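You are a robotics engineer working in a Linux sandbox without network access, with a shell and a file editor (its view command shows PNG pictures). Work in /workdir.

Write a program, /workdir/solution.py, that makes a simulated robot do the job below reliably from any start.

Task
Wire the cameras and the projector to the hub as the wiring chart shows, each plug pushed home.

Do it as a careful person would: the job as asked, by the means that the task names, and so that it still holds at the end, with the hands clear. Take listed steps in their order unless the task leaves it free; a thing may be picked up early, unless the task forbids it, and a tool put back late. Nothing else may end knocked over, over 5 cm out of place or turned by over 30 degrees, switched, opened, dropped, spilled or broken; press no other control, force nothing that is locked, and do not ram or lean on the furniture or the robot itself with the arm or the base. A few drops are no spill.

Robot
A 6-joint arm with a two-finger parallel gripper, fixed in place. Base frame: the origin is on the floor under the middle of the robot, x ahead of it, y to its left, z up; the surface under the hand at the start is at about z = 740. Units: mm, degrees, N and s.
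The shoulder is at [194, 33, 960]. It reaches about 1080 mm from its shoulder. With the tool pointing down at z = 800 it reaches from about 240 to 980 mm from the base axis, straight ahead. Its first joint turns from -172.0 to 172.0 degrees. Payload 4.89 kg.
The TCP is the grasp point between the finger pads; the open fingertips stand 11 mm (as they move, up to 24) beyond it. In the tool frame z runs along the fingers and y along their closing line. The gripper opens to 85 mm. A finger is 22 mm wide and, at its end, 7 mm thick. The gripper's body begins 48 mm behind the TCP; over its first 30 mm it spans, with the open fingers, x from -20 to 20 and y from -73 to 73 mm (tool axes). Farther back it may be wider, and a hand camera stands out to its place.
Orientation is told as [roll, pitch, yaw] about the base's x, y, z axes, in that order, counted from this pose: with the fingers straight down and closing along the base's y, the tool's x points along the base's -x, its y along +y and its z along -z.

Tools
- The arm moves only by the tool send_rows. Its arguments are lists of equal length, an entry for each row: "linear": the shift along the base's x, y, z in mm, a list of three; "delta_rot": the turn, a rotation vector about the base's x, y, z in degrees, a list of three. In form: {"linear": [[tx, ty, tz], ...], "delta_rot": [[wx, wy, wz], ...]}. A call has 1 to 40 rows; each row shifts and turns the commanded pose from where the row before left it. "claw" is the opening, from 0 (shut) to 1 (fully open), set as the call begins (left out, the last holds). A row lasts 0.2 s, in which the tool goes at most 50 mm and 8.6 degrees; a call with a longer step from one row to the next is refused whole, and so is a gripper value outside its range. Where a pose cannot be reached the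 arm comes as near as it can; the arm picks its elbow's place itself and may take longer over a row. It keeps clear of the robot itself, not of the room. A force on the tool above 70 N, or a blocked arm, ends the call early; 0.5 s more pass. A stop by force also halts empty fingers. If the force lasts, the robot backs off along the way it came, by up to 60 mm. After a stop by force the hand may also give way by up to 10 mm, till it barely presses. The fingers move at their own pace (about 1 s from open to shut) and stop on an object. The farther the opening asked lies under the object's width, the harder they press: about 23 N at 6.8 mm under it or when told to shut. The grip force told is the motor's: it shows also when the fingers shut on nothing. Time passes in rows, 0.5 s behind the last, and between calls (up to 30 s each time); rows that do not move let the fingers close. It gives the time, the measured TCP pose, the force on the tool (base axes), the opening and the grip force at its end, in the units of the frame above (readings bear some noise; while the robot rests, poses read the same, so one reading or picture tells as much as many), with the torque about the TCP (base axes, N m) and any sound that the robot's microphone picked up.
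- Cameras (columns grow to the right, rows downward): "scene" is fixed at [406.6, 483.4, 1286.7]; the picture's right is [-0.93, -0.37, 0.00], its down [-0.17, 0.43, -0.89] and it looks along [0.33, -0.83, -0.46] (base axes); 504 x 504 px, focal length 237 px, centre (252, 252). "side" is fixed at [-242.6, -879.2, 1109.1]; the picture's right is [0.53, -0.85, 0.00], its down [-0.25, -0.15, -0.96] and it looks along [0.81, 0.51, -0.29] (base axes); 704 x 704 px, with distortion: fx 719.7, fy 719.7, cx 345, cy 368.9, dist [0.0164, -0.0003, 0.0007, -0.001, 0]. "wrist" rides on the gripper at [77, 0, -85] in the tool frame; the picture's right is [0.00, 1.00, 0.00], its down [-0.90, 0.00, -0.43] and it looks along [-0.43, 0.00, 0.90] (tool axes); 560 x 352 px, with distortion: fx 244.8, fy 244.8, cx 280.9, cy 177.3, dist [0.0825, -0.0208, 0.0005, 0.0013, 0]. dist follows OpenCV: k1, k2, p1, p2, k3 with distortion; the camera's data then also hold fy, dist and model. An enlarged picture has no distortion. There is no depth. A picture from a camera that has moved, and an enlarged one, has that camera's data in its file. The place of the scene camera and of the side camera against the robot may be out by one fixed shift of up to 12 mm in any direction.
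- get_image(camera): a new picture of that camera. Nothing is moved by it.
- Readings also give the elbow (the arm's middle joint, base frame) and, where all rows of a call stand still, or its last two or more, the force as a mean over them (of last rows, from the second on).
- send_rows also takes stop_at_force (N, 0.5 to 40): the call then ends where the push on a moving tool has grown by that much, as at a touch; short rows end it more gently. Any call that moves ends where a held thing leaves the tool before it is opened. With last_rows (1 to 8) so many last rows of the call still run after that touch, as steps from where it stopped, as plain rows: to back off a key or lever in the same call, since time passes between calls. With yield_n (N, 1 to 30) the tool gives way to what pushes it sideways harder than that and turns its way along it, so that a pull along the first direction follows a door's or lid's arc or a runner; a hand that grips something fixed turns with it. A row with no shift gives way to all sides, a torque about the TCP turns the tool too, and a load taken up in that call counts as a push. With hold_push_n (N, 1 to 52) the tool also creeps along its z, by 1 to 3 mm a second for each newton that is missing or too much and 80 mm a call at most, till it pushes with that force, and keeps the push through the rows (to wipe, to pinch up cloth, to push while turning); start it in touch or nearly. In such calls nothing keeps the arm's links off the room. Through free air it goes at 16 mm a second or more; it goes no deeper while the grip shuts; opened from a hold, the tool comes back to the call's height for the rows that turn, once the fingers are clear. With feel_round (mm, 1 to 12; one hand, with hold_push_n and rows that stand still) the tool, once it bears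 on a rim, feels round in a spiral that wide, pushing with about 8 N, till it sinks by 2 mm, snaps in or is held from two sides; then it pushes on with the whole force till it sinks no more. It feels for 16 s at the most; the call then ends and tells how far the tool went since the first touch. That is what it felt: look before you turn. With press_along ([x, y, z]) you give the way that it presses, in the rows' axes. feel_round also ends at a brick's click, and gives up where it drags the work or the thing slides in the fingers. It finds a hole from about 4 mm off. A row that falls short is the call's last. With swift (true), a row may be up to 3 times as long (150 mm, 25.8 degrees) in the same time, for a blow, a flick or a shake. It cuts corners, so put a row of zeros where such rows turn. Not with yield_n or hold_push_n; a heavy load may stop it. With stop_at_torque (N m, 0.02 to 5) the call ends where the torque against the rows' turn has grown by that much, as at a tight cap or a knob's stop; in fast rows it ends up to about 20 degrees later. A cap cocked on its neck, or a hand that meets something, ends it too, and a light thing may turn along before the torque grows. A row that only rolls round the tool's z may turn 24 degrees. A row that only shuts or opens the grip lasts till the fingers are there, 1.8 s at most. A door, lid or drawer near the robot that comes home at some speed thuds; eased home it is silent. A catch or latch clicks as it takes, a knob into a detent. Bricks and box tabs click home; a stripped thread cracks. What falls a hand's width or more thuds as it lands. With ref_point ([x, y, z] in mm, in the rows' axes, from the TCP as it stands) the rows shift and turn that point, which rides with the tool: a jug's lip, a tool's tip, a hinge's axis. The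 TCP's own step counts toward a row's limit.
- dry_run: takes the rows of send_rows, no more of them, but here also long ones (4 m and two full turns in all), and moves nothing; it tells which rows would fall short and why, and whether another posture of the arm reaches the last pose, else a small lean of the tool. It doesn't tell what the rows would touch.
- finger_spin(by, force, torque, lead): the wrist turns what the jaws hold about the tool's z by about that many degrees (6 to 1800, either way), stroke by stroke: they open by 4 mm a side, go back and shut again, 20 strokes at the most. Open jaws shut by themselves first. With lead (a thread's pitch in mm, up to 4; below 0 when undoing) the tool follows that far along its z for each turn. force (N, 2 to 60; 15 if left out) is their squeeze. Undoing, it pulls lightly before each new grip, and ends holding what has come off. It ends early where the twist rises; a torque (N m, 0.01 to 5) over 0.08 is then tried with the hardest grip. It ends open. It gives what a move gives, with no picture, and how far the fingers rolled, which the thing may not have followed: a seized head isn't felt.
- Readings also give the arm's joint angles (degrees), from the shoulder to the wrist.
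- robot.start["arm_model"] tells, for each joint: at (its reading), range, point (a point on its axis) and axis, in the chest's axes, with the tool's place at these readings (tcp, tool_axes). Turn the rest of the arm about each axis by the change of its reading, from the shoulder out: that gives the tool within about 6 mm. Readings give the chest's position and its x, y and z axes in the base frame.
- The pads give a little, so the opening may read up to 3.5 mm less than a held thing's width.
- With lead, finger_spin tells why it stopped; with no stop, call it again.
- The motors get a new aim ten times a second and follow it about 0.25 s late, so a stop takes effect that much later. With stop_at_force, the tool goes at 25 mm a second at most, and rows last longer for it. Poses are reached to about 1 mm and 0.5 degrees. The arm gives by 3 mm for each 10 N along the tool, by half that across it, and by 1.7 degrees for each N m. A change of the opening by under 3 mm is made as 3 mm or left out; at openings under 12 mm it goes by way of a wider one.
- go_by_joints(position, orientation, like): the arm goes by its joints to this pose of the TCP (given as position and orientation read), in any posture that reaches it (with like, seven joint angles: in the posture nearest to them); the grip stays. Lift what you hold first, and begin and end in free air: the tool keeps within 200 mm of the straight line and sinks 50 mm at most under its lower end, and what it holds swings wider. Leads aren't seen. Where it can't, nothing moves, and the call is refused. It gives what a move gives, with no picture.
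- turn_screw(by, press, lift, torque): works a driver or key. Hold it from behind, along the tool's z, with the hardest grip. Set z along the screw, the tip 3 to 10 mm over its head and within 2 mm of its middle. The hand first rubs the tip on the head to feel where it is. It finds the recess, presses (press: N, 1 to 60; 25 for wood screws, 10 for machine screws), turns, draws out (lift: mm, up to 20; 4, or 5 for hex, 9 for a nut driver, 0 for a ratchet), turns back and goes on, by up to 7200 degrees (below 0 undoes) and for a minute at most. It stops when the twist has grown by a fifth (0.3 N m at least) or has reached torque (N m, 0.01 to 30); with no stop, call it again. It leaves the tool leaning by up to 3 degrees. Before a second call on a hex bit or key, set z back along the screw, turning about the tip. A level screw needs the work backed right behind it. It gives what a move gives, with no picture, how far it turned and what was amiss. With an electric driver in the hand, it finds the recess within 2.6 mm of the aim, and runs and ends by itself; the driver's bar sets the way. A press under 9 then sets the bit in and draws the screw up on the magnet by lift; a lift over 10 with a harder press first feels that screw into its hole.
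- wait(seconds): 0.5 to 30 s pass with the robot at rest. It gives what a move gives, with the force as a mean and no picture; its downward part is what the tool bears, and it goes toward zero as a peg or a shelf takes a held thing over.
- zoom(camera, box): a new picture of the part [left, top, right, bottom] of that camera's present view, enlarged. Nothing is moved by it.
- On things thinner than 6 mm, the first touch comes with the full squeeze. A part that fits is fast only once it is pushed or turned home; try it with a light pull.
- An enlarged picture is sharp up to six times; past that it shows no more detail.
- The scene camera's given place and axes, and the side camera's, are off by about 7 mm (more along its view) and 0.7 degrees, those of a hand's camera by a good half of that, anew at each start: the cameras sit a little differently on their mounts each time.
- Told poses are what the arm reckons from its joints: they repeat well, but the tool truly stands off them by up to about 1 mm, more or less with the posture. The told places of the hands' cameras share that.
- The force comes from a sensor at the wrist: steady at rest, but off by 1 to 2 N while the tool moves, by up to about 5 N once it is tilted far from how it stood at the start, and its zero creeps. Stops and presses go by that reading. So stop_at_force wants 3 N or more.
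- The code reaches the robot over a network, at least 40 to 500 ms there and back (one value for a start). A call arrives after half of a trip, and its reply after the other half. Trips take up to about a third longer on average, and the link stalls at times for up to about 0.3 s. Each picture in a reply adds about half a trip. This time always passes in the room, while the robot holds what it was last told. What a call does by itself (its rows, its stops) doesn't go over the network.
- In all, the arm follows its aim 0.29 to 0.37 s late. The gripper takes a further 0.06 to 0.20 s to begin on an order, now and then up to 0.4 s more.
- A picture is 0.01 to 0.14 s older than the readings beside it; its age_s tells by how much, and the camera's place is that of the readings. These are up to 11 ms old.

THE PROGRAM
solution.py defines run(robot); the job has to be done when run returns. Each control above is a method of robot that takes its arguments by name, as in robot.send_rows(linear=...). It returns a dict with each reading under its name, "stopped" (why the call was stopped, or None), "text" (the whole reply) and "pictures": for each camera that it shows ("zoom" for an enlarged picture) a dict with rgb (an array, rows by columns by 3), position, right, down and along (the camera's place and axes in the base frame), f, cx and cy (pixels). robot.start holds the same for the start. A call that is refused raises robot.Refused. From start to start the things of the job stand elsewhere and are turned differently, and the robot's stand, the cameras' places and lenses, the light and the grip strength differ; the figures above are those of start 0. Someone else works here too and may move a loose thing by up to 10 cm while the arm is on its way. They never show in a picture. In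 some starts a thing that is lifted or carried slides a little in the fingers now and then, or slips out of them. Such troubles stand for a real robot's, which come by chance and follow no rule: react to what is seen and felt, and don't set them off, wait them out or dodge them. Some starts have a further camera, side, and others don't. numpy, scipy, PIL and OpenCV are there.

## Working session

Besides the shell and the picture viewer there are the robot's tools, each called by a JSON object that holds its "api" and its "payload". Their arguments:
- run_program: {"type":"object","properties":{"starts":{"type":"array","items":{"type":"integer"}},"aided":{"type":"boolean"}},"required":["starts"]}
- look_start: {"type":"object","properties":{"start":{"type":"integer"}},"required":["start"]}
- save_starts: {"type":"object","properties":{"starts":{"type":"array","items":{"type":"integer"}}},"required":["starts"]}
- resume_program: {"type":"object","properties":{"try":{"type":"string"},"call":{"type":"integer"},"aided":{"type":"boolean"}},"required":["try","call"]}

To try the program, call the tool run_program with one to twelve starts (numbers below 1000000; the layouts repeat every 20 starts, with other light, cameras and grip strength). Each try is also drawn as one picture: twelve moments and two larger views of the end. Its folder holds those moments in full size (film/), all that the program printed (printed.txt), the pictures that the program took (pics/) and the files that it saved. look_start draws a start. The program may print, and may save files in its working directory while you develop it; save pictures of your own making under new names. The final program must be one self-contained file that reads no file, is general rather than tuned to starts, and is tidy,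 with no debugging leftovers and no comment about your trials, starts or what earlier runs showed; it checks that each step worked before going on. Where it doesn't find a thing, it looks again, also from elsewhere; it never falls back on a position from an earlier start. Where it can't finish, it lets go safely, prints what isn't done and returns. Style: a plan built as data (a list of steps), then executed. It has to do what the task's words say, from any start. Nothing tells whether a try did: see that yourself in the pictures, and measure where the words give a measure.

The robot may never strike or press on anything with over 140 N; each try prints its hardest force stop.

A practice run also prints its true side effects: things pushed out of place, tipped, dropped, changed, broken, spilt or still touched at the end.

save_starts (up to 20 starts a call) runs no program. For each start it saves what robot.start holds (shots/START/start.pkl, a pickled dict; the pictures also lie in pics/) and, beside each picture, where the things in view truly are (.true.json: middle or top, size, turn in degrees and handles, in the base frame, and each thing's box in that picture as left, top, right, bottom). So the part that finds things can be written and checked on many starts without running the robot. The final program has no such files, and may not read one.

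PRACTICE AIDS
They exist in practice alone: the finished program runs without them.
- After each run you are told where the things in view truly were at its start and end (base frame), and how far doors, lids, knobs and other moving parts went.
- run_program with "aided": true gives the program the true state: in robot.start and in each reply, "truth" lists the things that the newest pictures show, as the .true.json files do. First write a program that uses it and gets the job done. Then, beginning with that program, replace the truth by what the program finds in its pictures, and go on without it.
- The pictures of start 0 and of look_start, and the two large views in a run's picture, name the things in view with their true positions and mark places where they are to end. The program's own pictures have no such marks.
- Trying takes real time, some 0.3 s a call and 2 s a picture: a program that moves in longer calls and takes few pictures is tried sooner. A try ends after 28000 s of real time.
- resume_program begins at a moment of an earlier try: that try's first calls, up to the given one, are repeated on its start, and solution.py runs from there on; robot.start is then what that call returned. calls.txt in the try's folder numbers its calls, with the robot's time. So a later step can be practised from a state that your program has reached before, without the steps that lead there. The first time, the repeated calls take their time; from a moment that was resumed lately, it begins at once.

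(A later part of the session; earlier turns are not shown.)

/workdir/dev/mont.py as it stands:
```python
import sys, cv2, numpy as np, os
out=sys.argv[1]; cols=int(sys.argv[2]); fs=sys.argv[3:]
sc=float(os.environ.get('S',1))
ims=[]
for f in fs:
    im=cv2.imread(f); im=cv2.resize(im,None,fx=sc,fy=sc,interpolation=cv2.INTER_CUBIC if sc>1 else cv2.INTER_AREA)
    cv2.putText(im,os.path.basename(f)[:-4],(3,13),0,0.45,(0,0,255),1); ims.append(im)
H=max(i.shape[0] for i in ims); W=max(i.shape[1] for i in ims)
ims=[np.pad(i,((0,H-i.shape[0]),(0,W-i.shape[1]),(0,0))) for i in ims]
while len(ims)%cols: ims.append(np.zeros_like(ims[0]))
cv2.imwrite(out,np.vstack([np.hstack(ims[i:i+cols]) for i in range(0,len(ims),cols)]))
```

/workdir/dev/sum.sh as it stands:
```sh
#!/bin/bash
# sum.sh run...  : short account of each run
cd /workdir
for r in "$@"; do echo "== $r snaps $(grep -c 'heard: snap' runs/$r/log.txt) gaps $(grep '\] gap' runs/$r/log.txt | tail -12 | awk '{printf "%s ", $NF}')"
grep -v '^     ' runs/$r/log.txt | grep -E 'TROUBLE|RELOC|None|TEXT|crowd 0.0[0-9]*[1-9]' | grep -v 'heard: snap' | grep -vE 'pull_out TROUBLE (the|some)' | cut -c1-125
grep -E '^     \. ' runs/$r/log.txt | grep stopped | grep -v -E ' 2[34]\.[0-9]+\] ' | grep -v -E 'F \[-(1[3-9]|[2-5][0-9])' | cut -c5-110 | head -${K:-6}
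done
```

{"api": "run_program", "payload": {"starts": [183,203,223,199,219,187,207,189,196,182,180,198]}}

```text
start 183: the program ran to its end; ended at 1551 s after 722 calls; force stops 0; side effects: none; picture: runs/028_start183/film.png
truly, at the start (base frame, mm): blue lead middle [597.0, -453.0, 744.0]; blue plug middle [666.0, -363.0, 746.0], turned -53.0 degrees; blue plug middle [702.0, -394.0, 745.0], turned -49.0 degrees; yellow lead middle [335.0, -675.0, 744.0]; yellow plug middle [450.0, -625.0, 745.0], turned -76.0 degrees; yellow plug middle [450.0, -675.0, 745.0], turned -75.0 degrees; white lead middle [757.0, -295.0, 744.0]; white plug middle [796.0, -186.0, 746.0], turned -33.0 degrees; white plug middle [837.0, -208.0, 746.0], turned -33.0 degrees; red lead middle [457.0, -553.0, 743.0]; red plug middle [529.0, -460.0, 746.0], turned -49.0 degrees; red plug middle [559.0, -495.0, 746.0], turned -49.0 degrees; green lead middle [669.0, -352.0, 743.0]; green plug middle [718.0, -246.0, 745.0], turned -37.0 degrees; green plug middle [757.0, -275.0, 745.0], turned -35.0 degrees; purple lead middle [246.0, -716.0, 743.0]
truly, at the end (base frame, mm): blue lead middle [666.0, -393.0, 763.0]; blue plug middle [822.0, -357.0, 785.0], turned -135.0 degrees; blue plug middle [629.0, -551.0, 785.0], turned -135.0 degrees; yellow lead middle [637.0, -418.0, 766.0]; yellow plug middle [797.0, -386.0, 785.0], turned -135.0 degrees; yellow plug middle [604.0, -579.0, 785.0], turned -135.0 degrees; white lead middle [584.0, -457.0, 762.0]; white plug middle [729.0, -450.0, 785.0], turned -135.0 degrees; white plug middle [575.0, -604.0, 785.0], turned -135.0 degrees; red lead middle [553.0, -487.0, 762.0]; red plug middle [698.0, -482.0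, 785.0], turned -135.0 degrees; red plug middle [548.0, -632.0, 785.0], turned -135.0 degrees; green lead middle [399.0, -628.0, 762.0]; green plug middle [521.0, -658.0, 785.0], turned -135.0 degrees; green plug middle [426.0, -753.0, 785.0], turned -135.0 degrees; purple lead middle [372.0, -655.0, 762.0]
Done: all twelve plugs are home.

start 203: the program ran to its end; ended at 1523 s after 724 calls; force stops 0; side effects: none; picture: runs/028_start203/film.png
truly, at the start (base frame, mm): blue lead middle [596.0, -453.0, 744.0]; blue plug middle [666.0, -363.0, 746.0], turned -53.0 degrees; blue plug middle [702.0, -394.0, 745.0], turned -49.0 degrees; yellow lead middle [335.0, -675.0, 744.0]; yellow plug middle [449.0, -625.0, 745.0], turned -76.0 degrees; yellow plug middle [450.0, -675.0, 745.0], turned -75.0 degrees; white lead middle [757.0, -295.0, 744.0]; white plug middle [796.0, -186.0, 746.0], turned -34.0 degrees; white plug middle [837.0, -209.0, 746.0], turned -33.0 degrees; red lead middle [457.0, -553.0, 743.0]; red plug middle [529.0, -460.0, 746.0], turned -49.0 degrees; red plug middle [559.0, -495.0, 746.0], turned -49.0 degrees; green lead middle [669.0, -352.0, 743.0]; green plug middle [718.0, -247.0, 745.0], turned -37.0 degrees; green plug middle [757.0, -275.0, 745.0], turned -35.0 degrees; purple lead middle [246.0, -716.0, 743.0]
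truly, at the end (base frame, mm): blue lead middle [665.0, -393.0, 762.0]; blue plug middle [822.0, -357.0, 785.0], turned -135.0 degrees; blue plug middle [629.0, -551.0, 785.0], turned -135.0 degrees; yellow lead middle [638.0, -418.0, 766.0]; yellow plug middle [797.0, -386.0, 785.0], turned -135.0 degrees; yellow plug middle [603.0, -580.0, 785.0], turned -135.0 degrees; white lead middle [584.0, -457.0, 761.0]; white plug middle [729.0, -450.0, 785.0], turned -135.0 degrees; white plug middle [575.0, -605.0, 785.0], turned -135.0 degrees; red lead middle [562.0, -506.0, 758.0]; red plug middle [548.0, -632.0, 785.0], turned -135.0 degrees; red plug middle [698.0, -482.0, 785.0], turned -135.0 degrees; green lead middle [399.0, -628.0, 762.0]; green plug middle [521.0, -659.0, 785.0], turned -135.0 degrees; green plug middle [426.0, -753.0, 785.0], turned -135.0 degrees; purple lead middle [369.0, -657.0, 761.0]
Done: all twelve plugs are home.

start 223: the program ran to its end; ended at 1352 s after 709 calls; force stops 0; side effects: none; picture: runs/028_start223/film.png
truly, at the start (base frame, mm): blue lead middle [597.0, -453.0, 744.0]; blue plug middle [666.0, -363.0, 746.0], turned -53.0 degrees; blue plug middle [702.0, -394.0, 745.0], turned -49.0 degrees; yellow lead middle [335.0, -675.0, 744.0]; yellow plug middle [450.0, -625.0, 745.0], turned -76.0 degrees; yellow plug middle [450.0, -675.0, 745.0], turned -75.0 degrees; white lead middle [757.0, -295.0, 744.0]; white plug middle [796.0, -186.0, 746.0], turned -33.0 degrees; white plug middle [837.0, -208.0, 746.0], turned -33.0 degrees; red lead middle [457.0, -553.0, 743.0]; red plug middle [529.0, -460.0, 746.0], turned -49.0 degrees; red plug middle [559.0, -495.0, 746.0], turned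 -49.0 degrees; green lead middle [669.0, -352.0, 743.0]; green plug middle [718.0, -246.0, 745.0], turned -37.0 degrees; green plug middle [757.0, -275.0, 745.0], turned -35.0 degrees; purple lead middle [246.0, -716.0, 743.0]
truly, at the end (base frame, mm): blue lead middle [665.0, -393.0, 763.0]; blue plug middle [822.0, -357.0, 785.0], turned -135.0 degrees; blue plug middle [629.0, -551.0, 785.0], turned -135.0 degrees; yellow lead middle [637.0, -418.0, 766.0]; yellow plug middle [797.0, -386.0, 785.0], turned -135.0 degrees; yellow plug middle [604.0, -579.0, 785.0], turned -135.0 degrees; white lead middle [584.0, -457.0, 761.0]; white plug middle [729.0, -450.0, 785.0], turned -135.0 degrees; white plug middle [575.0, -604.0, 785.0], turned -136.0 degrees; red lead middle [560.0, -503.0, 759.0]; red plug middle [548.0, -632.0, 785.0], turned -135.0 degrees; red plug middle [698.0, -482.0, 785.0], turned -135.0 degrees; green lead middle [399.0, -628.0, 762.0]; green plug middle [521.0, -658.0, 785.0], turned -135.0 degrees; green plug middle [426.0, -753.0, 785.0], turned -135.0 degrees; purple lead middle [369.0, -657.0, 762.0]
Done: all twelve plugs are home.

start 199: the program ran to its end; ended at 1440 s after 732 calls; force stops 0; side effects: none; picture: runs/028_start199/film.png
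truly, at the start (base frame, mm): blue lead middle [196.0, -413.0, 743.0]; blue plug middle [298.0, -355.0, 745.0], turned -72.0 degrees; blue plug middle [312.0, -399.0, 745.0], turned -72.0 degrees; yellow lead middle [155.0, -709.0, 743.0]; yellow plug middle [183.0, -593.0, 745.0], turned -25.0 degrees; yellow plug middle [225.0, -612.0, 746.0], turned -25.0 degrees; white lead middle [406.0, -367.0, 743.0]; white plug middle [471.0, -270.0, 746.0], turned -45.0 degrees; white plug middle [503.0, -303.0, 746.0], turned -45.0 degrees; red lead middle [252.0, -547.0, 743.0]; red plug middle [340.0, -509.0, 746.0], turned -76.0 degrees; red plug middle [351.0, -553.0, 746.0], turned -76.0 degrees; green lead middle [610.0, -348.0, 795.0]; green plug middle [665.0, -279.0, 745.0], turned -54.0 degrees; green plug middle [693.0, -316.0, 745.0], turned -54.0 degrees; purple lead middle [34.0, -623.0, 743.0]
truly, at the end (base frame, mm): blue lead middle [451.0, -393.0, 766.0]; blue plug middle [610.0, -357.0, 785.0], turned -135.0 degrees; blue plug middle [416.0, -551.0, 785.0], turned -135.0 degrees; yellow lead middle [433.0, -430.0, 770.0]; yellow plug middle [391.0, -579.0, 785.0], turned -135.0 degrees; yellow plug middle [585.0, -386.0, 785.0], turned -135.0 degrees; white lead middle [371.0, -458.0, 761.0]; white plug middle [517.0, -451.0, 785.0], turned -135.0 degrees; white plug middle [362.0, -605.0, 785.0], turned -135.0 degrees; red lead middle [363.0, -491.0, 762.0]; red plug middle [486.0, -482.0, 785.0], turned -135.0 degrees; red plug middle [336.0, -632.0, 785.0], turned -135.0 degrees; green lead middle [202.0, -631.0, 788.0]; green plug middle [214.0, -753.0, 785.0], turned -135.0 degrees; green plug middle [309.0, -658.0, 785.0], turned -135.0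 degrees; purple lead middle [158.0, -656.0, 761.0]
Done: all twelve plugs are home.

start 219: the program ran to its end; ended at 1332 s after 703 calls; force stops 0; side effects: none; picture: runs/028_start219/film.png
truly, at the start (base frame, mm): blue lead middle [196.0, -413.0, 743.0]; blue plug middle [298.0, -355.0, 745.0], turned -72.0 degrees; blue plug middle [312.0, -399.0, 745.0], turned -72.0 degrees; yellow lead middle [155.0, -709.0, 743.0]; yellow plug middle [183.0, -593.0, 745.0], turned -25.0 degrees; yellow plug middle [225.0, -612.0, 746.0], turned -25.0 degrees; white lead middle [406.0, -367.0, 743.0]; white plug middle [471.0, -270.0, 746.0], turned -45.0 degrees; white plug middle [503.0, -303.0, 746.0], turned -45.0 degrees; red lead middle [252.0, -547.0, 743.0]; red plug middle [340.0, -509.0, 746.0], turned -76.0 degrees; red plug middle [351.0, -553.0, 746.0], turned -76.0 degrees; green lead middle [610.0, -348.0, 795.0]; green plug middle [665.0, -279.0, 745.0], turned -54.0 degrees; green plug middle [693.0, -316.0, 745.0], turned -54.0 degrees; purple lead middle [34.0, -623.0, 743.0]
truly, at the end (base frame, mm): blue lead middle [451.0, -393.0, 766.0]; blue plug middle [610.0, -357.0, 785.0], turned -135.0 degrees; blue plug middle [416.0, -551.0, 785.0], turned -135.0 degrees; yellow lead middle [425.0, -420.0, 764.0]; yellow plug middle [585.0, -386.0, 785.0], turned -135.0 degrees; yellow plug middle [391.0, -579.0, 785.0], turned -135.0 degrees; white lead middle [371.0, -459.0, 761.0]; white plug middle [517.0, -451.0, 785.0], turned -135.0 degrees; white plug middle [362.0, -605.0, 785.0], turned -135.0 degrees; red lead middle [362.0, -492.0, 763.0]; red plug middle [486.0, -482.0, 785.0], turned -135.0 degrees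; red plug middle [336.0, -632.0, 785.0], turned -135.0 degrees; green lead middle [212.0, -627.0, 785.0]; green plug middle [214.0, -753.0, 785.0], turned -135.0 degrees; green plug middle [309.0, -659.0, 785.0], turned -135.0 degrees; purple lead middle [159.0, -657.0, 760.0]
Done: all twelve plugs are home.

start 187: the program ran to its end; ended at 1564 s after 720 calls; force stops 0; side effects: none; picture: runs/028_start187/film.png
truly, at the start (base frame, mm): blue lead middle [297.0, -555.0, 744.0]; blue plug middle [386.0, -482.0, 745.0], turned -63.0 degrees; blue plug middle [407.0, -523.0, 745.0], turned -63.0 degrees; yellow lead middle [196.0, -782.0, 744.0]; yellow plug middle [296.0, -720.0, 745.0], turned 126.0 degrees; yellow plug middle [305.0, -753.0, 746.0], turned 99.0 degrees; white lead middle [473.0, -424.0, 743.0]; white plug middle [538.0, -327.0, 746.0], turned -45.0 degrees; white plug middle [571.0, -360.0, 746.0], turned -45.0 degrees; red lead middle [252.0, -654.0, 743.0]; red plug middle [332.0, -563.0, 746.0], turned -52.0 degrees; red plug middle [353.0, -605.0, 746.0], turned -50.0 degrees; green lead middle [647.0, -503.0, 743.0]; green plug middle [678.0, -399.0, 745.0], turned -14.0 degrees; green plug middle [722.0, -410.0, 745.0], turned -14.0 degrees; purple lead middle [118.0, -697.0, 745.0]
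truly, at the end (base frame, mm): blue lead middle [566.0, -496.0, 771.0]; blue plug middle [523.0, -657.0, 785.0], turned -135.0 degrees; blue plug middle [716.0, -463.0, 785.0], turned 45.0 degrees; yellow lead middle [539.0, -537.0, 773.0]; yellow plug middle [691.0, -492.0, 785.0], turned 45.0 degrees; yellow plug middle [497.0, -685.0, 785.0], turned 45.0 degrees; white lead middle [477.0, -564.0, 762.0]; white plug middle [623.0, -557.0, 785.0], turned -135.0 degrees; white plug middle [469.0, -711.0, 785.0], turned -135.0 degrees; red lead middle [447.0, -592.0, 761.0]; red plug middle [592.0, -588.0, 785.0], turned -135.0 degrees; red plug middle [442.0, -737.0, 785.0], turned -136.0 degrees; green lead middle [299.0, -728.0, 772.0]; green plug middle [415.0, -765.0, 785.0], turned -135.0 degrees; green plug middle [320.0, -859.0, 785.0], turned -135.0 degrees; purple lead middle [273.0, -766.0, 772.0]
Done: all twelve plugs are home.

start 207: the program ran to its end; ended at 1380 s after 726 calls; force stops 0; side effects: none; picture: runs/028_start207/film.png
truly, at the start (base frame, mm): blue lead middle [297.0, -555.0, 744.0]; blue plug middle [386.0, -482.0, 745.0], turned -63.0 degrees; blue plug middle [407.0, -523.0, 745.0], turned -63.0 degrees; yellow lead middle [196.0, -782.0, 744.0]; yellow plug middle [296.0, -720.0, 745.0], turned 126.0 degrees; yellow plug middle [305.0, -753.0, 746.0], turned 99.0 degrees; white lead middle [473.0, -424.0, 743.0]; white plug middle [538.0, -327.0, 746.0], turned -45.0 degrees; white plug middle [571.0, -360.0, 746.0], turned -45.0 degrees; red lead middle [252.0, -654.0, 743.0]; red plug middle [332.0, -563.0, 746.0], turned -52.0 degrees; red plug middle [353.0, -605.0, 746.0], turned -50.0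 degrees; green lead middle [647.0, -503.0, 743.0]; green plug middle [678.0, -399.0, 745.0], turned -14.0 degrees; green plug middle [722.0, -410.0, 745.0], turned -14.0 degrees; purple lead middle [118.0, -697.0, 745.0]
truly, at the end (base frame, mm): blue lead middle [565.0, -497.0, 769.0]; blue plug middle [522.0, -657.0, 785.0], turned -135.0 degrees; blue plug middle [716.0, -463.0, 785.0], turned 45.0 degrees; yellow lead middle [537.0, -536.0, 771.0]; yellow plug middle [691.0, -492.0, 785.0], turned 45.0 degrees; yellow plug middle [497.0, -685.0, 785.0], turned 45.0 degrees; white lead middle [477.0, -565.0, 761.0]; white plug middle [623.0, -556.0, 785.0], turned -135.0 degrees; white plug middle [469.0, -711.0, 785.0], turned -135.0 degrees; red lead middle [446.0, -593.0, 760.0]; red plug middle [592.0, -588.0, 785.0], turned -135.0 degrees; red plug middle [442.0, -738.0, 785.0], turned -135.0 degrees; green lead middle [298.0, -728.0, 771.0]; green plug middle [415.0, -765.0, 785.0], turned -135.0 degrees; green plug middle [320.0, -859.0, 785.0], turned -135.0 degrees; purple lead middle [273.0, -767.0, 772.0]
Done: all twelve plugs are home.

start 189: the program ran to its end; ended at 1498 s after 728 calls; force stops 0; side effects: none; picture: runs/028_start189/film.png
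truly, at the start (base frame, mm): blue lead middle [323.0, -538.0, 743.0]; blue plug middle [408.0, -457.0, 745.0], turned -58.0 degrees; blue plug middle [432.0, -496.0, 745.0], turned -58.0 degrees; yellow lead middle [251.0, -857.0, 743.0]; yellow plug middle [280.0, -741.0, 745.0], turned -25.0 degrees; yellow plug middle [322.0, -761.0, 745.0], turned -25.0 degrees; white lead middle [553.0, -422.0, 743.0]; white plug middle [552.0, -305.0, 746.0], turned -11.0 degrees; white plug middle [597.0, -313.0, 746.0], turned -11.0 degrees; red lead middle [455.0, -648.0, 743.0]; red plug middle [464.0, -531.0, 746.0], turned -16.0 degrees; red plug middle [509.0, -543.0, 746.0], turned -16.0 degrees; green lead middle [569.0, -521.0, 744.0]; green plug middle [637.0, -439.0, 745.0], turned -53.0 degrees; green plug middle [664.0, -476.0, 745.0], turned -53.0 degrees; purple lead middle [147.0, -686.0, 743.0]
truly, at the end (base frame, mm): blue lead middle [594.0, -464.0, 766.0]; blue plug middle [752.0, -428.0, 785.0], turned -135.0 degrees; blue plug middle [558.0, -622.0, 785.0], turned -135.0 degrees; yellow lead middle [566.0, -491.0, 765.0]; yellow plug middle [726.0, -456.0, 785.0], turned -135.0 degrees; yellow plug middle [533.0, -650.0, 785.0], turned -135.0 degrees; white lead middle [513.0, -529.0, 762.0]; white plug middle [658.0, -521.0, 785.0], turned -134.0 degrees; white plug middle [504.0, -675.0, 785.0], turned -136.0 degrees; red lead middle [482.0, -557.0, 762.0]; red plug middle [627.0, -552.0, 785.0], turned -134.0 degrees; red plug middle [477.0, -702.0, 785.0], turned -135.0 degrees; green lead middle [337.0, -701.0, 762.0]; green plug middle [450.0, -729.0, 785.0], turned -135.0 degrees; green plug middle [356.0, -824.0, 785.0], turned -135.0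 degrees; purple lead middle [300.0, -727.0, 761.0]
Done: all twelve plugs are home.

start 196: the program ran to its end; ended at 1329 s after 686 calls; force stops 0; side effects: none; picture: runs/028_start196/film.png
truly, at the start (base frame, mm): blue lead middle [354.0, -559.0, 743.0]; blue plug middle [395.0, -449.0, 745.0], turned -32.0 degrees; blue plug middle [434.0, -473.0, 745.0], turned -32.0 degrees; yellow lead middle [306.0, -835.0, 743.0]; yellow plug middle [318.0, -718.0, 746.0], turned -12.0 degrees; yellow plug middle [363.0, -728.0, 745.0], turned -12.0 degrees; white lead middle [662.0, -325.0, 743.0]; white plug middle [753.0, -250.0, 746.0], turned -62.0 degrees; white plug middle [774.0, -291.0, 746.0], turned -62.0 degrees; red lead middle [393.0, -667.0, 743.0]; red plug middle [469.0, -595.0, 746.0], turned -38.0 degrees; red plug middle [505.0, -623.0, 746.0], turned -38.0 degrees; green lead middle [603.0, -548.0, 743.0]; green plug middle [637.0, -444.0, 745.0], turned -16.0 degrees; green plug middle [681.0, -457.0, 745.0], turned -16.0 degrees; purple lead middle [127.0, -691.0, 743.0]
truly, at the end (base frame, mm): blue lead middle [595.0, -463.0, 766.0]; blue plug middle [752.0, -428.0, 785.0], turned -135.0 degrees; blue plug middle [558.0, -622.0, 785.0], turned -135.0 degrees; yellow lead middle [567.0, -490.0, 766.0]; yellow plug middle [727.0, -456.0, 785.0], turned -135.0 degrees; yellow plug middle [533.0, -650.0, 785.0], turned -135.0 degrees; white lead middle [511.0, -530.0, 762.0]; white plug middle [658.0, -521.0, 785.0], turned -135.0 degrees; white plug middle [504.0, -675.0, 785.0], turned -135.0 degrees; red lead middle [490.0, -550.0, 762.0]; red plug middle [627.0, -552.0, 785.0], turned -134.0 degrees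; red plug middle [477.0, -702.0, 785.0], turned -135.0 degrees; green lead middle [331.0, -697.0, 761.0]; green plug middle [450.0, -729.0, 785.0], turned -135.0 degrees; green plug middle [356.0, -824.0, 785.0], turned -135.0 degrees; purple lead middle [301.0, -725.0, 761.0]
Done: all twelve plugs are home.

start 182: the program ran to its end; ended at 1258 s after 672 calls; force stops 0; side effects: none; picture: runs/028_start182/film.png
truly, at the start (base frame, mm): blue lead middle [446.0, -477.0, 743.0]; blue plug middle [463.0, -355.0, 745.0], turned -17.0 degrees; blue plug middle [504.0, -385.0, 745.0], turned -14.0 degrees; yellow lead middle [346.0, -692.0, 743.0]; yellow plug middle [429.0, -606.0, 745.0], turned -55.0 degrees; yellow plug middle [456.0, -644.0, 745.0], turned -55.0 degrees; white lead middle [659.0, -265.0, 743.0]; white plug middle [695.0, -155.0, 746.0], turned -28.0 degrees; white plug middle [735.0, -176.0, 746.0], turned -28.0 degrees; red lead middle [450.0, -559.0, 756.0]; red plug middle [535.0, -481.0, 746.0], turned 169.0 degrees; red plug middle [562.0, -533.0, 746.0], turned -49.0 degrees; green lead middle [631.0, -343.0, 744.0]; green plug middle [730.0, -280.0, 746.0], turned -68.0 degrees; green plug middle [744.0, -321.0, 745.0], turned -65.0 degrees; purple lead middle [209.0, -703.0, 742.0]
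truly, at the end (base frame, mm): blue lead middle [663.0, -395.0, 764.0]; blue plug middle [822.0, -357.0, 785.0], turned -135.0 degrees; blue plug middle [628.0, -551.0, 784.0], turned -135.0 degrees; yellow lead middle [646.0, -420.0, 765.0]; yellow plug middle [797.0, -386.0, 785.0], turned -135.0 degrees; yellow plug middle [604.0, -579.0, 785.0], turned -135.0 degrees; white lead middle [607.0, -460.0, 766.0]; white plug middle [729.0, -450.0, 785.0], turned -134.0 degrees; white plug middle [575.0, -604.0, 785.0], turned -136.0 degrees; red lead middle [601.0, -532.0, 794.0]; red plug middle [698.0, -482.0, 785.0], turned 10.0 degrees; red plug middle [549.0, -631.0, 785.0], turned -138.0 degrees; green lead middle [399.0, -628.0, 763.0]; green plug middle [521.0, -658.0, 785.0], turned -135.0 degrees; green plug middle [426.0, -753.0, 785.0], turned -135.0 degrees; purple lead middle [372.0, -655.0, 762.0]
Done: all twelve plugs are home.

start 180: the program ran to its end; ended at 1230 s after 676 calls; force stops 0; side effects: none; picture: runs/028_start180/film.png
truly, at the start (base frame, mm): blue lead middle [397.0, -511.0, 743.0]; blue plug middle [408.0, -395.0, 745.0], turned -16.0 degrees; blue plug middle [452.0, -408.0, 745.0], turned -16.0 degrees; yellow lead middle [264.0, -729.0, 743.0]; yellow plug middle [342.0, -640.0, 745.0], turned -53.0 degrees; yellow plug middle [377.0, -681.0, 745.0], turned -59.0 degrees; white lead middle [616.0, -237.0, 743.0]; white plug middle [667.0, -132.0, 746.0], turned -37.0 degrees; white plug middle [704.0, -160.0, 746.0], turned -37.0 degrees; red lead middle [459.0, -445.0, 747.0]; red plug middle [545.0, -366.0, 746.0], turned -59.0 degrees; red plug middle [568.0, -405.0, 746.0], turned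 -59.0 degrees; green lead middle [681.0, -313.0, 743.0]; green plug middle [744.0, -215.0, 745.0], turned -44.0 degrees; green plug middle [777.0, -246.0, 745.0], turned -44.0 degrees; purple lead middle [291.0, -647.0, 743.0]
truly, at the end (base frame, mm): blue lead middle [629.0, -357.0, 767.0]; blue plug middle [787.0, -322.0, 785.0], turned -135.0 degrees; blue plug middle [593.0, -515.0, 785.0], turned -135.0 degrees; yellow lead middle [606.0, -386.0, 772.0]; yellow plug middle [568.0, -544.0, 785.0], turned -135.0 degrees; yellow plug middle [762.0, -350.0, 785.0], turned 45.0 degrees; white lead middle [547.0, -423.0, 763.0]; white plug middle [694.0, -415.0, 785.0], turned -135.0 degrees; white plug middle [539.0, -569.0, 785.0], turned -135.0 degrees; red lead middle [517.0, -450.0, 762.0]; red plug middle [663.0, -446.0, 785.0], turned -135.0 degrees; red plug middle [513.0, -596.0, 785.0], turned -135.0 degrees; green lead middle [362.0, -594.0, 762.0]; green plug middle [486.0, -623.0, 785.0], turned -135.0 degrees; green plug middle [391.0, -718.0, 785.0], turned -135.0 degrees; purple lead middle [336.0, -620.0, 762.0]
Done: all twelve plugs are home.

start 198: the program ran to its end; ended at 2828 s after 1890 calls; force stops 0; side effects: rw yellow a on the floor; rw yellow b on the floor; picture: runs/028_start198/film.png
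truly, at the start (base frame, mm): blue lead middle [484.0, -528.0, 744.0]; blue plug middle [511.0, -412.0, 745.0], turned -22.0 degrees; blue plug middle [554.0, -436.0, 748.0], turned -25.0 degrees; yellow lead middle [399.0, -808.0, 743.0]; yellow plug middle [442.0, -697.0, 746.0], turned -31.0 degrees; yellow plug middle [481.0, -720.0, 745.0], turned -31.0 degrees; white lead middle [595.0, -306.0, 743.0]; white plug middle [697.0, -250.0, 746.0], turned -73.0 degrees; white plug middle [711.0, -294.0, 746.0], turned -73.0 degrees; red lead middle [461.0, -656.0, 744.0]; red plug middle [485.0, -542.0, 746.0], turned -24.0 degrees; red plug middle [530.0, -560.0, 746.0], turned -24.0 degrees; green lead middle [571.0, -468.0, 743.0]; green plug middle [652.0, -385.0, 745.0], turned -55.0 degrees; green plug middle [679.0, -423.0, 745.0], turned -56.0 degrees; purple lead middle [264.0, -749.0, 743.0]
truly, at the end (base frame, mm): blue lead middle [664.0, -464.0, 766.0]; blue plug middle [823.0, -428.0, 785.0], turned -135.0 degrees; blue plug middle [629.0, -621.0, 785.0], turned -135.0 degrees; yellow lead middle [280.0, -408.0, 4.0]; yellow plug middle [293.0, -539.0, 7.0], turned -9.0 degrees; yellow plug middle [262.0, -438.0, 6.0], turned -71.0 degrees; white lead middle [583.0, -529.0, 762.0]; white plug middle [729.0, -521.0, 785.0], turned -135.0 degrees; white plug middle [575.0, -675.0, 785.0], turned -135.0 degrees; red lead middle [553.0, -557.0, 761.0]; red plug middle [698.0, -552.0, 785.0], turned -135.0 degrees; red plug middle [548.0, -702.0, 785.0], turned -135.0 degrees; green lead middle [400.0, -698.0, 762.0]; green plug middle [521.0, -729.0, 785.0], turned -135.0 degrees; green plug middle [426.0, -824.0, 785.0], turned -135.0 degrees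; purple lead middle [372.0, -726.0, 761.0]
anywhere
Trouble: it cannot be taken anywhere
Trouble: it cannot be taken anywhere
Trouble: the yellow lead could not be plugged in
Trouble: there is no plug in HUB SYNC A
Trouble: it cannot be taken anywhere
Trouble: it cannot be taken anywhere
Trouble: it cannot be taken anywhere
Trouble: it cannot be taken anywhere
Trouble: it cannot be taken anywhere
Trouble: it cannot be taken anywhere
Trouble: it cannot be taken anywhere
Trouble: it cannot be taken anywhere
Trouble: it cannot be taken anywhere
Trouble: it cannot be taken anywhere
Trouble: the yellow lead could not be plugged in
Trouble: there is no plug in CAMERA A SYNC
Trouble: it cannot be taken anywhere
Trouble: it cannot be taken anywhere
Trouble: it cannot be taken anywhere
Trouble: it cannot be taken anywhere
Trouble: it cannot be taken anywhere
Trouble: it cannot be taken anywhere
Trouble: it cannot be taken anywhere
Trouble: it cannot be taken anywhere
Trouble: it cannot be taken anywhere
Trouble: it cannot be taken anywhere
Trouble: the yellow lead could not be plugged in
Trouble: there is no plug in HUB SYNC A
Trouble: it cannot be taken anywhere
Trouble: it cannot be taken anywhere
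Trouble: it cannot be taken anywhere
Trouble: it cannot be taken anywhere
Trouble: it cannot be taken anywhere
Trouble: it cannot be taken anywhere
Trouble: it cannot be taken anywhere
Trouble: it cannot be taken anywhere
Trouble: it cannot be taken anywhere
Trouble: it cannot be taken anywhere
Trouble: the yellow lead could not be plugged in
Trouble: there is no plug in CAMERA A SYNC
Trouble: it cannot be taken anywhere
Trouble: it cannot be taken anywhere
Trouble: it cannot be taken anywhere
Trouble: it cannot be taken anywhere
Trouble: it cannot be taken anywhere
Trouble: it cannot be taken anywhere
Trouble: it cannot be taken anywhere
Trouble: it cannot be taken anywhere
Trouble: it cannot be taken anywhere
Trouble: it cannot be taken anywhere
Trouble: the yellow lead could not be plugged in
Trouble: there is no plug in HUB SYNC A
Trouble: it cannot be taken anywhere
Trouble: it cannot be taken anywhere
Trouble: it cannot be taken anywhere
Trouble: it cannot be taken anywhere
Trouble: it cannot be taken anywhere
Trouble: it cannot be taken anywhere
Trouble: it cannot be taken anywhere
Trouble: it cannot be taken anywhere
Trouble: it cannot be taken anywhere
Trouble: it cannot be taken anywhere
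Trouble: the yellow lead could not be plugged in
Not done: no plug was seen to be home in CAMERA A SYNC, HUB SYNC A
```

```bash
cd /workdir && dev/sum.sh 028_start183 028_start203 028_start223 028_start199 028_start219 028_start187 028_start207 028_start189 028_start196 028_start182 028_start180; grep -v '^     ' runs/028_start198/log.txt | grep -n -E 'yellow|TROUBLE|TEXT' | head -50 | cut -c1-220
```

```text
== 028_start183 snaps 12 gaps -0.02 -0.25 -0.31 -0.28 -0.3 -0.3 -0.1 -0.16 -0.57 -0.3 -0.44 -0.38 
[59 92s] least_crowded None
[65 100s] least_crowded None
[86 172s] lay_out RELOCATED ('red', np.float64(32.27537953256135)) at [-213.0, 326.0, 76.0]
[339 758s] least_crowded None
[542 1216s] least_crowded None
== 028_start203 snaps 12 gaps -0.31 -0.11 -0.65 -0.43 -0.34 -0.42 -0.35 -0.49 -0.52 -0.62 -0.34 -0.49 
[59 93s] least_crowded None
[65 100s] least_crowded None
[86 172s] lay_out RELOCATED ('red', np.float64(31.279421153695967)) at [-212.0, 327.0, 76.0]
[119 267s] socket PROJECTOR POWER None
[343 751s] least_crowded [-142.9, 112.2, 24.7] y120 p0 r0 open 21 crowd 0.001
[546 1194s] least_crowded None
== 028_start223 snaps 12 gaps -0.27 -0.31 -0.41 -0.35 -0.36 -0.52 -0.29 -0.54 -0.55 -0.55 -0.84 -0.58 
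[59 78s] least_crowded None
[65 84s] least_crowded None
[86 153s] lay_out RELOCATED ('red', np.float64(31.392704362675346)) at [-214.0, 327.0, 76.0]
[340 675s] least_crowded [-148.8, 117.7, 27.0] y122 p0 r0 open 16 crowd 0.005
[534 1062s] least_crowded None
== 028_start199 snaps 12 gaps -0.27 -0.47 -0.37 -0.23 -0.66 -0.46 -0.38 -0.26 -0.76 -0.42 -0.83 -0.54 
[61 98s] least_crowded None
[262 507s] least_crowded None
[464 961s] least_crowded None
[464 961s] least_crowded [-233.0, 69.0, 24.0] y124 p0 r0 open 14 crowd 0.004
[468 966s] least_crowded [-236.0, 73.0, 24.0] y120 p0 r0 open 14 crowd 0.001
[485 1004s] lay_out RELOCATED ('green', np.float64(37.97978210304503)) at [-146.0, 70.0, 76.0]
== 028_start219 snaps 12 gaps -0.27 -0.56 -0.49 -0.49 -0.23 -0.41 -0.19 -0.54 -0.46 -0.52 -0.61 -0.57 
[439 887s] least_crowded None
[439 887s] least_crowded [-240.0, 70.0, 24.0] y123 p0 r0 open 14 crowd 0.001
[459 927s] lay_out RELOCATED ('green', np.float64(35.70230282184398)) at [-147.0, 70.0, 76.0]
[576 1115s] least_crowded [-196.2, 219.5, 24.7] y55 p0 r0 open 27 crowd 0.002
 . 478 send [-170.17, 84.16, 28.21] [-20.0, -0.3, 120.1] F [0.1, -0.4, 0.6] w 24.7 stopped in row 9: the f
== 028_start187 snaps 12 gaps -0.37 -0.35 -0.28 -0.07 -0.51 -0.22 -0.38 -0.04 -0.31 -0.08 -0.5 -0.21 
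[59 96s] least_crowded None
[83 177s] socket HUB POWER None
[551 1198s] least_crowded None
[557 1208s] least_crowded None
[578 1285s] lay_out RELOCATED ('blue', np.float64(35.440309101523475)) at [-234.0, 277.0, 76.0]
 . 309 send [-227.73, -18.94, 25.83] [0.2, -10.2, 69.2] F [0.2, 0.8, 0.0] w 21.2 stopped in row 9: the for
 . 647 send [-205.56, 458.57, 28.73] [-19.9, 0.0, 96.9] F [-0.3, 0.6, 1.6] w 24.8 stopped in row 9: the fo
== 028_start207 snaps 12 gaps -0.51 -0.48 -0.2 -0.45 -0.41 -0.38 -0.16 -0.19 -0.5 0.14 -0.12 0.0 
[59 81s] least_crowded None
[559 1062s] least_crowded None
[565 1072s] least_crowded None
[586 1142s] lay_out RELOCATED ('blue', np.float64(36.223199218054944)) at [-227.0, 277.0, 76.0]
 . 313 send [-231.18, -17.59, 25.78] [0.0, -9.8, 69.8] F [-0.4, -0.6, 0.5] w 20.8 stopped in row 7: the fo
== 028_start189 snaps 12 gaps -0.09 -0.55 -0.39 -0.47 -0.09 -0.45 -0.23 -0.2 -0.39 -0.18 -0.54 -0.22 
[561 1159s] least_crowded None
[567 1166s] least_crowded None
[588 1240s] lay_out RELOCATED ('blue', np.float64(37.00629407943812)) at [-238.0, 269.0, 76.0]
 . 129 send [-26.13, 75.32, 64.92] [0.0, 0.3, 0.2] F [-0.8, -0.3, 2.0] w 12.0 stopped in row 4: the force 
 . 361 send [-198.92, -189.67, 25.42] [-0.1, -5.0, -79.7] F [0.0, -0.1, 1.2] w 20.4 stopped in row 9: the 
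 . 574 send [-227.2, 142.3, 25.02] [0.2, 0.0, 62.4] F [0.3, 0.0, 1.0] w 14.5 stopped in row 7: the force o
== 028_start196 snaps 12 gaps -0.43 -0.48 -0.31 -0.35 -0.11 -0.32 -0.55 -0.49 -0.42 -0.55 -0.54 -0.51 
[59 86s] least_crowded None
[420 877s] socket HUB DATA B None
[555 1099s] least_crowded None
 . 434 send [-8.74, 38.54, 90.0] [0.4, 5.8, -0.2] F [-3.6, 2.0, 1.3] w 24.5 stopped in row 2: the force on
== 028_start182 snaps 12 gaps -0.19 -0.7 -0.19 -0.05 0.52 -0.53 -0.32 -0.27 -0.28 -0.35 -0.66 -0.25 
[542 1042s] least_crowded None
[597 1158s] least_crowded [-181.6, 164.0, 29.1] y-67 p-1 r0 open 27 crowd 0.008
[612 1189s] socket HUB DATA A None
== 028_start180 snaps 12 gaps -0.41 -0.26 -0.16 -0.86 -0.36 -0.29 -0.16 -0.43 -0.39 -0.39 -0.29 -0.36 
[248 440s] least_crowded None
[254 447s] least_crowded [-103.6, -81.9, 27.0] y81 p0 r0 open 16 crowd 0.006
[545 1017s] least_crowded None
12:[87 155s] TEXT heard: snap
24:[132 224s] TEXT heard: snap
37:[178 330s] TEXT heard: snap
49:[223 400s] TEXT heard: snap
53:[240 422s] loose_ends yellow([-47.0, 21.0, 5.5] y60 p0.0 r0.0)>HUB SYNC A yellow([-127.0, 65.0, 5.5] y72 p0.0 r0.0)>HUB SYNC A
54:[246 430s] inspect yellow([-47.4, 19.6, 5.5] y58 p0.0 r0.3)
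56:[252 436s] inspect yellow([-127.0, 65.2, 5.5] y70 p0.0 r0.8)
59:[260 449s] pick yellow([17.82, -0.0, -19.53] y0.0 p0.1 r0.8)
62:[270 507s] in_hand TROUBLE the plug has slid in the fingers
63:[270 507s] insert TROUBLE the plug has slid in the fingers
66:[292 582s] loose_ends yellow([-118.0, 79.0, 5.5] y42 p0.0 r0.0)>HUB SYNC A yellow([-218.0, 128.0, 5.5] y102 p0.0 r0.0)>HUB SYNC A
67:[298 592s] inspect yellow([-218.8, 127.7, 5.5] y103 p0.0 r0.9)
69:[304 598s] inspect yellow([-119.0, 78.8, 5.5] y44 p0.0 r32.3)
72:[312 612s] pick yellow([17.05, -0.0, -19.5] y0.0 p0.0 r32.0)
75:[322 670s] in_hand TROUBLE the plug has slid in the fingers
76:[322 670s] insert TROUBLE the plug has slid in the fingers
79:[344 744s] loose_ends yellow([-116.0, 71.0, 5.5] y30 p0.0 r0.0)>HUB SYNC A yellow([-226.0, 160.0, 5.5] y48 p0.0 r0.0)>HUB SYNC A
85:[365 807s] lay_out RELOCATED ('yellow', np.float64(119.29784119335444)) at [-240.0, 42.0, 76.0]
86:[366 807s] TEXT heard: thud, thud, thud, thud
89:[374 822s] pull_out TROUBLE it cannot be taken anywhere
93:[386 836s] pull_out TROUBLE it cannot be taken anywhere
97:[398 851s] pull_out TROUBLE it cannot be taken anywhere
101:[410 866s] pull_out TROUBLE it cannot be taken anywhere
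105:[422 879s] pull_out TROUBLE it cannot be taken anywhere
109:[434 894s] pull_out TROUBLE it cannot be taken anywhere
113:[446 908s] pull_out TROUBLE it cannot be taken anywhere
126:[494 1009s] TEXT heard: snap
138:[541 1085s] TEXT heard: snap
151:[589 1199s] TEXT heard: snap
163:[635 1271s] TEXT heard: snap
169:[661 1303s] pull_out TROUBLE it cannot be taken anywhere
173:[673 1318s] pull_out TROUBLE it cannot be taken anywhere
177:[685 1333s] pull_out TROUBLE it cannot be taken anywhere
181:[697 1346s] pull_out TROUBLE it cannot be taken anywhere
185:[709 1361s] pull_out TROUBLE it cannot be taken anywhere
189:[721 1376s] pull_out TROUBLE it cannot be taken anywhere
193:[733 1390s] pull_out TROUBLE it cannot be taken anywhere
197:[745 1405s] pull_out TROUBLE it cannot be taken anywhere
201:[757 1419s] pull_out TROUBLE it cannot be taken anywhere
205:[769 1432s] pull_out TROUBLE it cannot be taken anywhere
218:[817 1536s] TEXT heard: snap
230:[866 1609s] TEXT heard: snap
249:[944 1692s] pull_out TROUBLE it cannot be taken anywhere
253:[956 1707s] pull_out TROUBLE it cannot be taken anywhere
257:[968 1721s] pull_out TROUBLE it cannot be taken anywhere
261:[980 1735s] pull_out TROUBLE it cannot be taken anywhere
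265:[992 1751s] pull_out TROUBLE it cannot be taken anywhere
269:[1004 1766s] pull_out TROUBLE it cannot be taken anywhere
273:[1016 1780s] pull_out TROUBLE it cannot be taken anywhere
277:[1028 1795s] pull_out TROUBLE it cannot be taken anywhere
```

```bash
cd /workdir && awk '/^\[240 /,/^\[374 /' runs/028_start198/log.txt | cut -c1-170 | head -90; ls runs/028_start198 | head -60; cat dev/maps.py; cat dev/pic_of.py
```

```text
[240 422s] survey 
[240 422s] loose_ends yellow([-47.0, 21.0, 5.5] y60 p0.0 r0.0)>HUB SYNC A yellow([-127.0, 65.0, 5.5] y72 p0.0 r0.0)>HUB SYNC A
     fit yellow([-47.4, 19.6, 6.3] y58 p1.5 r0.3) 1.00
[246 430s] inspect yellow([-47.4, 19.6, 5.5] y58 p0.0 r0.3)
[246 430s] least_crowded None
     fit yellow([-127.0, 65.2, 6.3] y70 p0.9 r0.8) 1.00
[252 436s] inspect yellow([-127.0, 65.2, 5.5] y70 p0.0 r0.8)
[252 436s] least_crowded [-128.2, 61.9, 24.7] y70 p0 r0 open 21 crowd 0.000
     . 256 send [-128.04, 62.28, 24.26] [0.0, -0.1, 69.8] F [-0.4, -0.5, 1.3] w 21.2 stopped in row 9: the force on the tool changed by as much as was asked; the commande
[260 449s] take [-128.2, 61.9, 24.7] y70 p0 r0 open 21 felt 0.26 w 10.8
[260 449s] pick yellow([17.82, -0.0, -19.53] y0.0 p0.1 r0.8)
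[260 449s] lifted_way [-220.0, 423.0, 5.0] room 60
[268 506s] bring F [-0.1, -0.4, 0.8]
     . 269 wait [-42.18, 150.78, 63.66] [-0.1, 0.0, -0.1] F [-0.1, -0.6, 1.1] w 10.8 
     fit yellow([-36.9, 151.0, 44.4] y-0 p-11.1 r-0.6) 1.00
     fit yellow([-36.8, 151.0, 44.3] y-0 p-11.7 r-0.8) 1.00
[270 507s] in_hand TROUBLE the plug has slid in the fingers
[270 507s] insert TROUBLE the plug has slid in the fingers
[283 571s] put_back 
[292 582s] survey 
[292 582s] loose_ends yellow([-118.0, 79.0, 5.5] y42 p0.0 r0.0)>HUB SYNC A yellow([-218.0, 128.0, 5.5] y102 p0.0 r0.0)>HUB SYNC A
     fit yellow([-218.8, 127.7, 5.2] y103 p-0.2 r0.9) 1.00
[298 592s] inspect yellow([-218.8, 127.7, 5.5] y103 p0.0 r0.9)
[298 592s] least_crowded None
     fit yellow([-119.7, 78.2, 8.1] y43 p19.3 r-1.3) 0.84
     fit yellow([-119.6, 78.2, 8.1] y44 p19.4 r88.7) 0.83
     fit yellow([-119.0, 78.8, 6.2] y44 p1.6 r32.3) 0.99
[304 598s] inspect yellow([-119.0, 78.8, 5.5] y44 p0.0 r32.3)
[304 598s] least_crowded [-121.6, 76.3, 24.7] y44 p0 r0 open 21 crowd 0.000
     . 308 send [-121.27, 76.29, 24.36] [-0.2, 0.1, 44.1] F [-0.4, -0.2, 1.1] w 20.4 stopped in row 9: the force on the tool changed by as much as was asked; the commande
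[312 612s] take [-121.6, 76.3, 24.7] y44 p0 r0 open 21 felt 0.36 w 10.8
[312 612s] pick yellow([17.05, -0.0, -19.5] y0.0 p0.0 r32.0)
[312 612s] lifted_way [-219.0, 425.0, 5.0] room 60
[320 669s] bring F [-0.6, -0.4, 0.8]
     . 321 wait [-39.71, 154.39, 63.56] [0.3, -0.1, -0.0] F [-0.6, -0.5, 0.8] w 10.8 
     fit yellow([-35.3, 154.7, 44.1] y-0 p1.4 r30.2) 0.57
     fit yellow([-35.9, 154.7, 43.8] y0 p-11.5 r31.0) 0.51
[322 670s] in_hand TROUBLE the plug has slid in the fingers
[322 670s] insert TROUBLE the plug has slid in the fingers
[335 734s] put_back 
[344 744s] survey 
[344 744s] loose_ends yellow([-116.0, 71.0, 5.5] y30 p0.0 r0.0)>HUB SYNC A yellow([-226.0, 160.0, 5.5] y48 p0.0 r0.0)>HUB SYNC A
[344 744s] least_crowded [-230.0, 2.0, 24.0] y30 p0 r0 open 14 crowd 0.000
[347 750s] least_crowded [-230.0, 2.0, 24.0] y29 p0 r0 open 14 crowd 0.000
[347 750s] cord width 4.2 lift 0
     . 351 send [-230.07, 1.47, 24.56] [0.0, -0.1, 28.5] F [-0.3, -0.0, 1.0] w 14.4 stopped in row 8: the force on the tool changed by as much as was asked; the commanded
[355 764s] take [-230.0, 2.0, 24.0] y29 p0 r0 open 14 felt 0.56 w 2.4
[355 764s] lifted_way [-144.0, 10.0, 5.0] room 60
[365 807s] lay_out RELOCATED ('yellow', np.float64(119.29784119335444)) at [-240.0, 42.0, 76.0]
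[366 807s] TEXT heard: thud, thud, thud, thud
[374 822s] survey 
calls.txt
film
film.png
fit_0078.png
fit_0095.png
fit_0127.png
fit_0140.png
fit_0173.png
fit_0186.png
fit_0218.png
fit_0231.png
fit_0270.png
fit_0322.png
fit_0485.png
fit_0502.png
fit_0534.png
fit_0549.png
fit_0582.png
fit_0597.png
fit_0630.png
fit_0643.png
fit_0808.png
fit_0825.png
fit_0857.png
fit_0874.png
fit_0877.png
fit_0880.png
fit_0883.png
fit_0886.png
fit_0889.png
fit_0892.png
fit_0895.png
fit_0898.png
fit_0901.png
fit_0904.png
fit_0907.png
fit_0910.png
fit_0913.png
fit_0916.png
fit_0919.png
fit_0922.png
fit_0925.png
fit_0928.png
fit_0931.png
fit_1061.png
fit_1064.png
fit_1067.png
fit_1196.png
fit_1199.png
fit_1202.png
fit_1205.png
fit_1208.png
fit_1211.png
fit_1214.png
fit_1217.png
fit_1220.png
fit_1223.png
fit_1226.png
fit_1229.png
fit_1232.png
import sys,glob,cv2,numpy as np,os
# maps.py run [run...] -> pics/m.png
ims=[]
sc=float(os.environ.get('S',0.45)); cols=int(os.environ.get('C',5))
for r in sys.argv[1:]:
    fs=sorted(glob.glob('/workdir/runs/%s/map_*.png'%r))
    sel=os.environ.get('N')
    if sel: a,b=sel.split(':'); fs=fs[int(a) if a else None:int(b) if b else None]
    row=[]
    for f in fs:
        im=cv2.imread(f)[60:,60:950]; im=cv2.resize(im,None,fx=sc,fy=sc,interpolation=cv2.INTER_AREA)
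        cv2.putText(im,r.split('start')[1]+':'+os.path.basename(f)[4:-4],(3,im.shape[0]-4),0,0.45,(0,0,255),1); row.append(np.pad(im,((0,2),(0,2),(0,0))))
    if not os.environ.get('PACK'):
        while len(row)%cols: row.append(np.zeros_like(row[0]))
    ims+=row
while len(ims)%cols: ims.append(np.zeros_like(ims[0]))
cv2.imwrite('/workdir/pics/m.png',np.vstack([np.hstack(ims[i:i+cols]) for i in range(0,len(ims),cols)]))
import os,re,json,glob,numpy as np,cv2
def pics_of(run):
    calls=[int(l.split()[0]) for l in open(f'/workdir/runs/{run}/calls.txt') if l.split()[-1] in('zoom','get_image') or ' zoom' in l or ' get_image' in l]
    fs=sorted(f for f in glob.glob(f'/workdir/runs/{run}/pics/*.png') if not os.path.basename(f).startswith('000_'))
    fs.sort(key=lambda f:int(os.path.basename(f).split('_')[0]))
    return calls,fs
def load(f):
    d=json.load(open(f[:-4]+'.json')); d['rgb']=cv2.imread(f)[:,:,::-1].copy(); return d
```

```bash
cd /workdir && S=0.7 C=2 N=4:8 python3 dev/maps.py 028_start198; python3 dev/mont.py pics/a.png 2 runs/028_start198/fit_0270.png runs/028_start198/fit_0322.png; sed -n 262,272p runs/028_start198/calls.txt; sed -n 352,368p runs/028_start198/calls.txt
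```

```text
262 470.6 s send_rows
263 479.5 s send_rows
264 483.8 s send_rows
265 492.4 s send_rows
266 501.8 s send_rows
267 504.5 s send_rows
268 506.3 s send_rows
269 507.3 s wait
270 507.4 s zoom
271 508.7 s send_rows
272 510.4 s send_rows
352 760.5 s wait
353 761.4 s send_rows
354 762.7 s send_rows
355 763.7 s wait
356 767.6 s send_rows
357 779.3 s send_rows
358 784.6 s send_rows
359 789.0 s send_rows
360 791.8 s send_rows
361 797.9 s send_rows
362 802.3 s send_rows
363 803.4 s send_rows
364 804.5 s wait
365 807.2 s send_rows
366 813.7 s send_rows
367 814.7 s wait
368 814.8 s zoom
```

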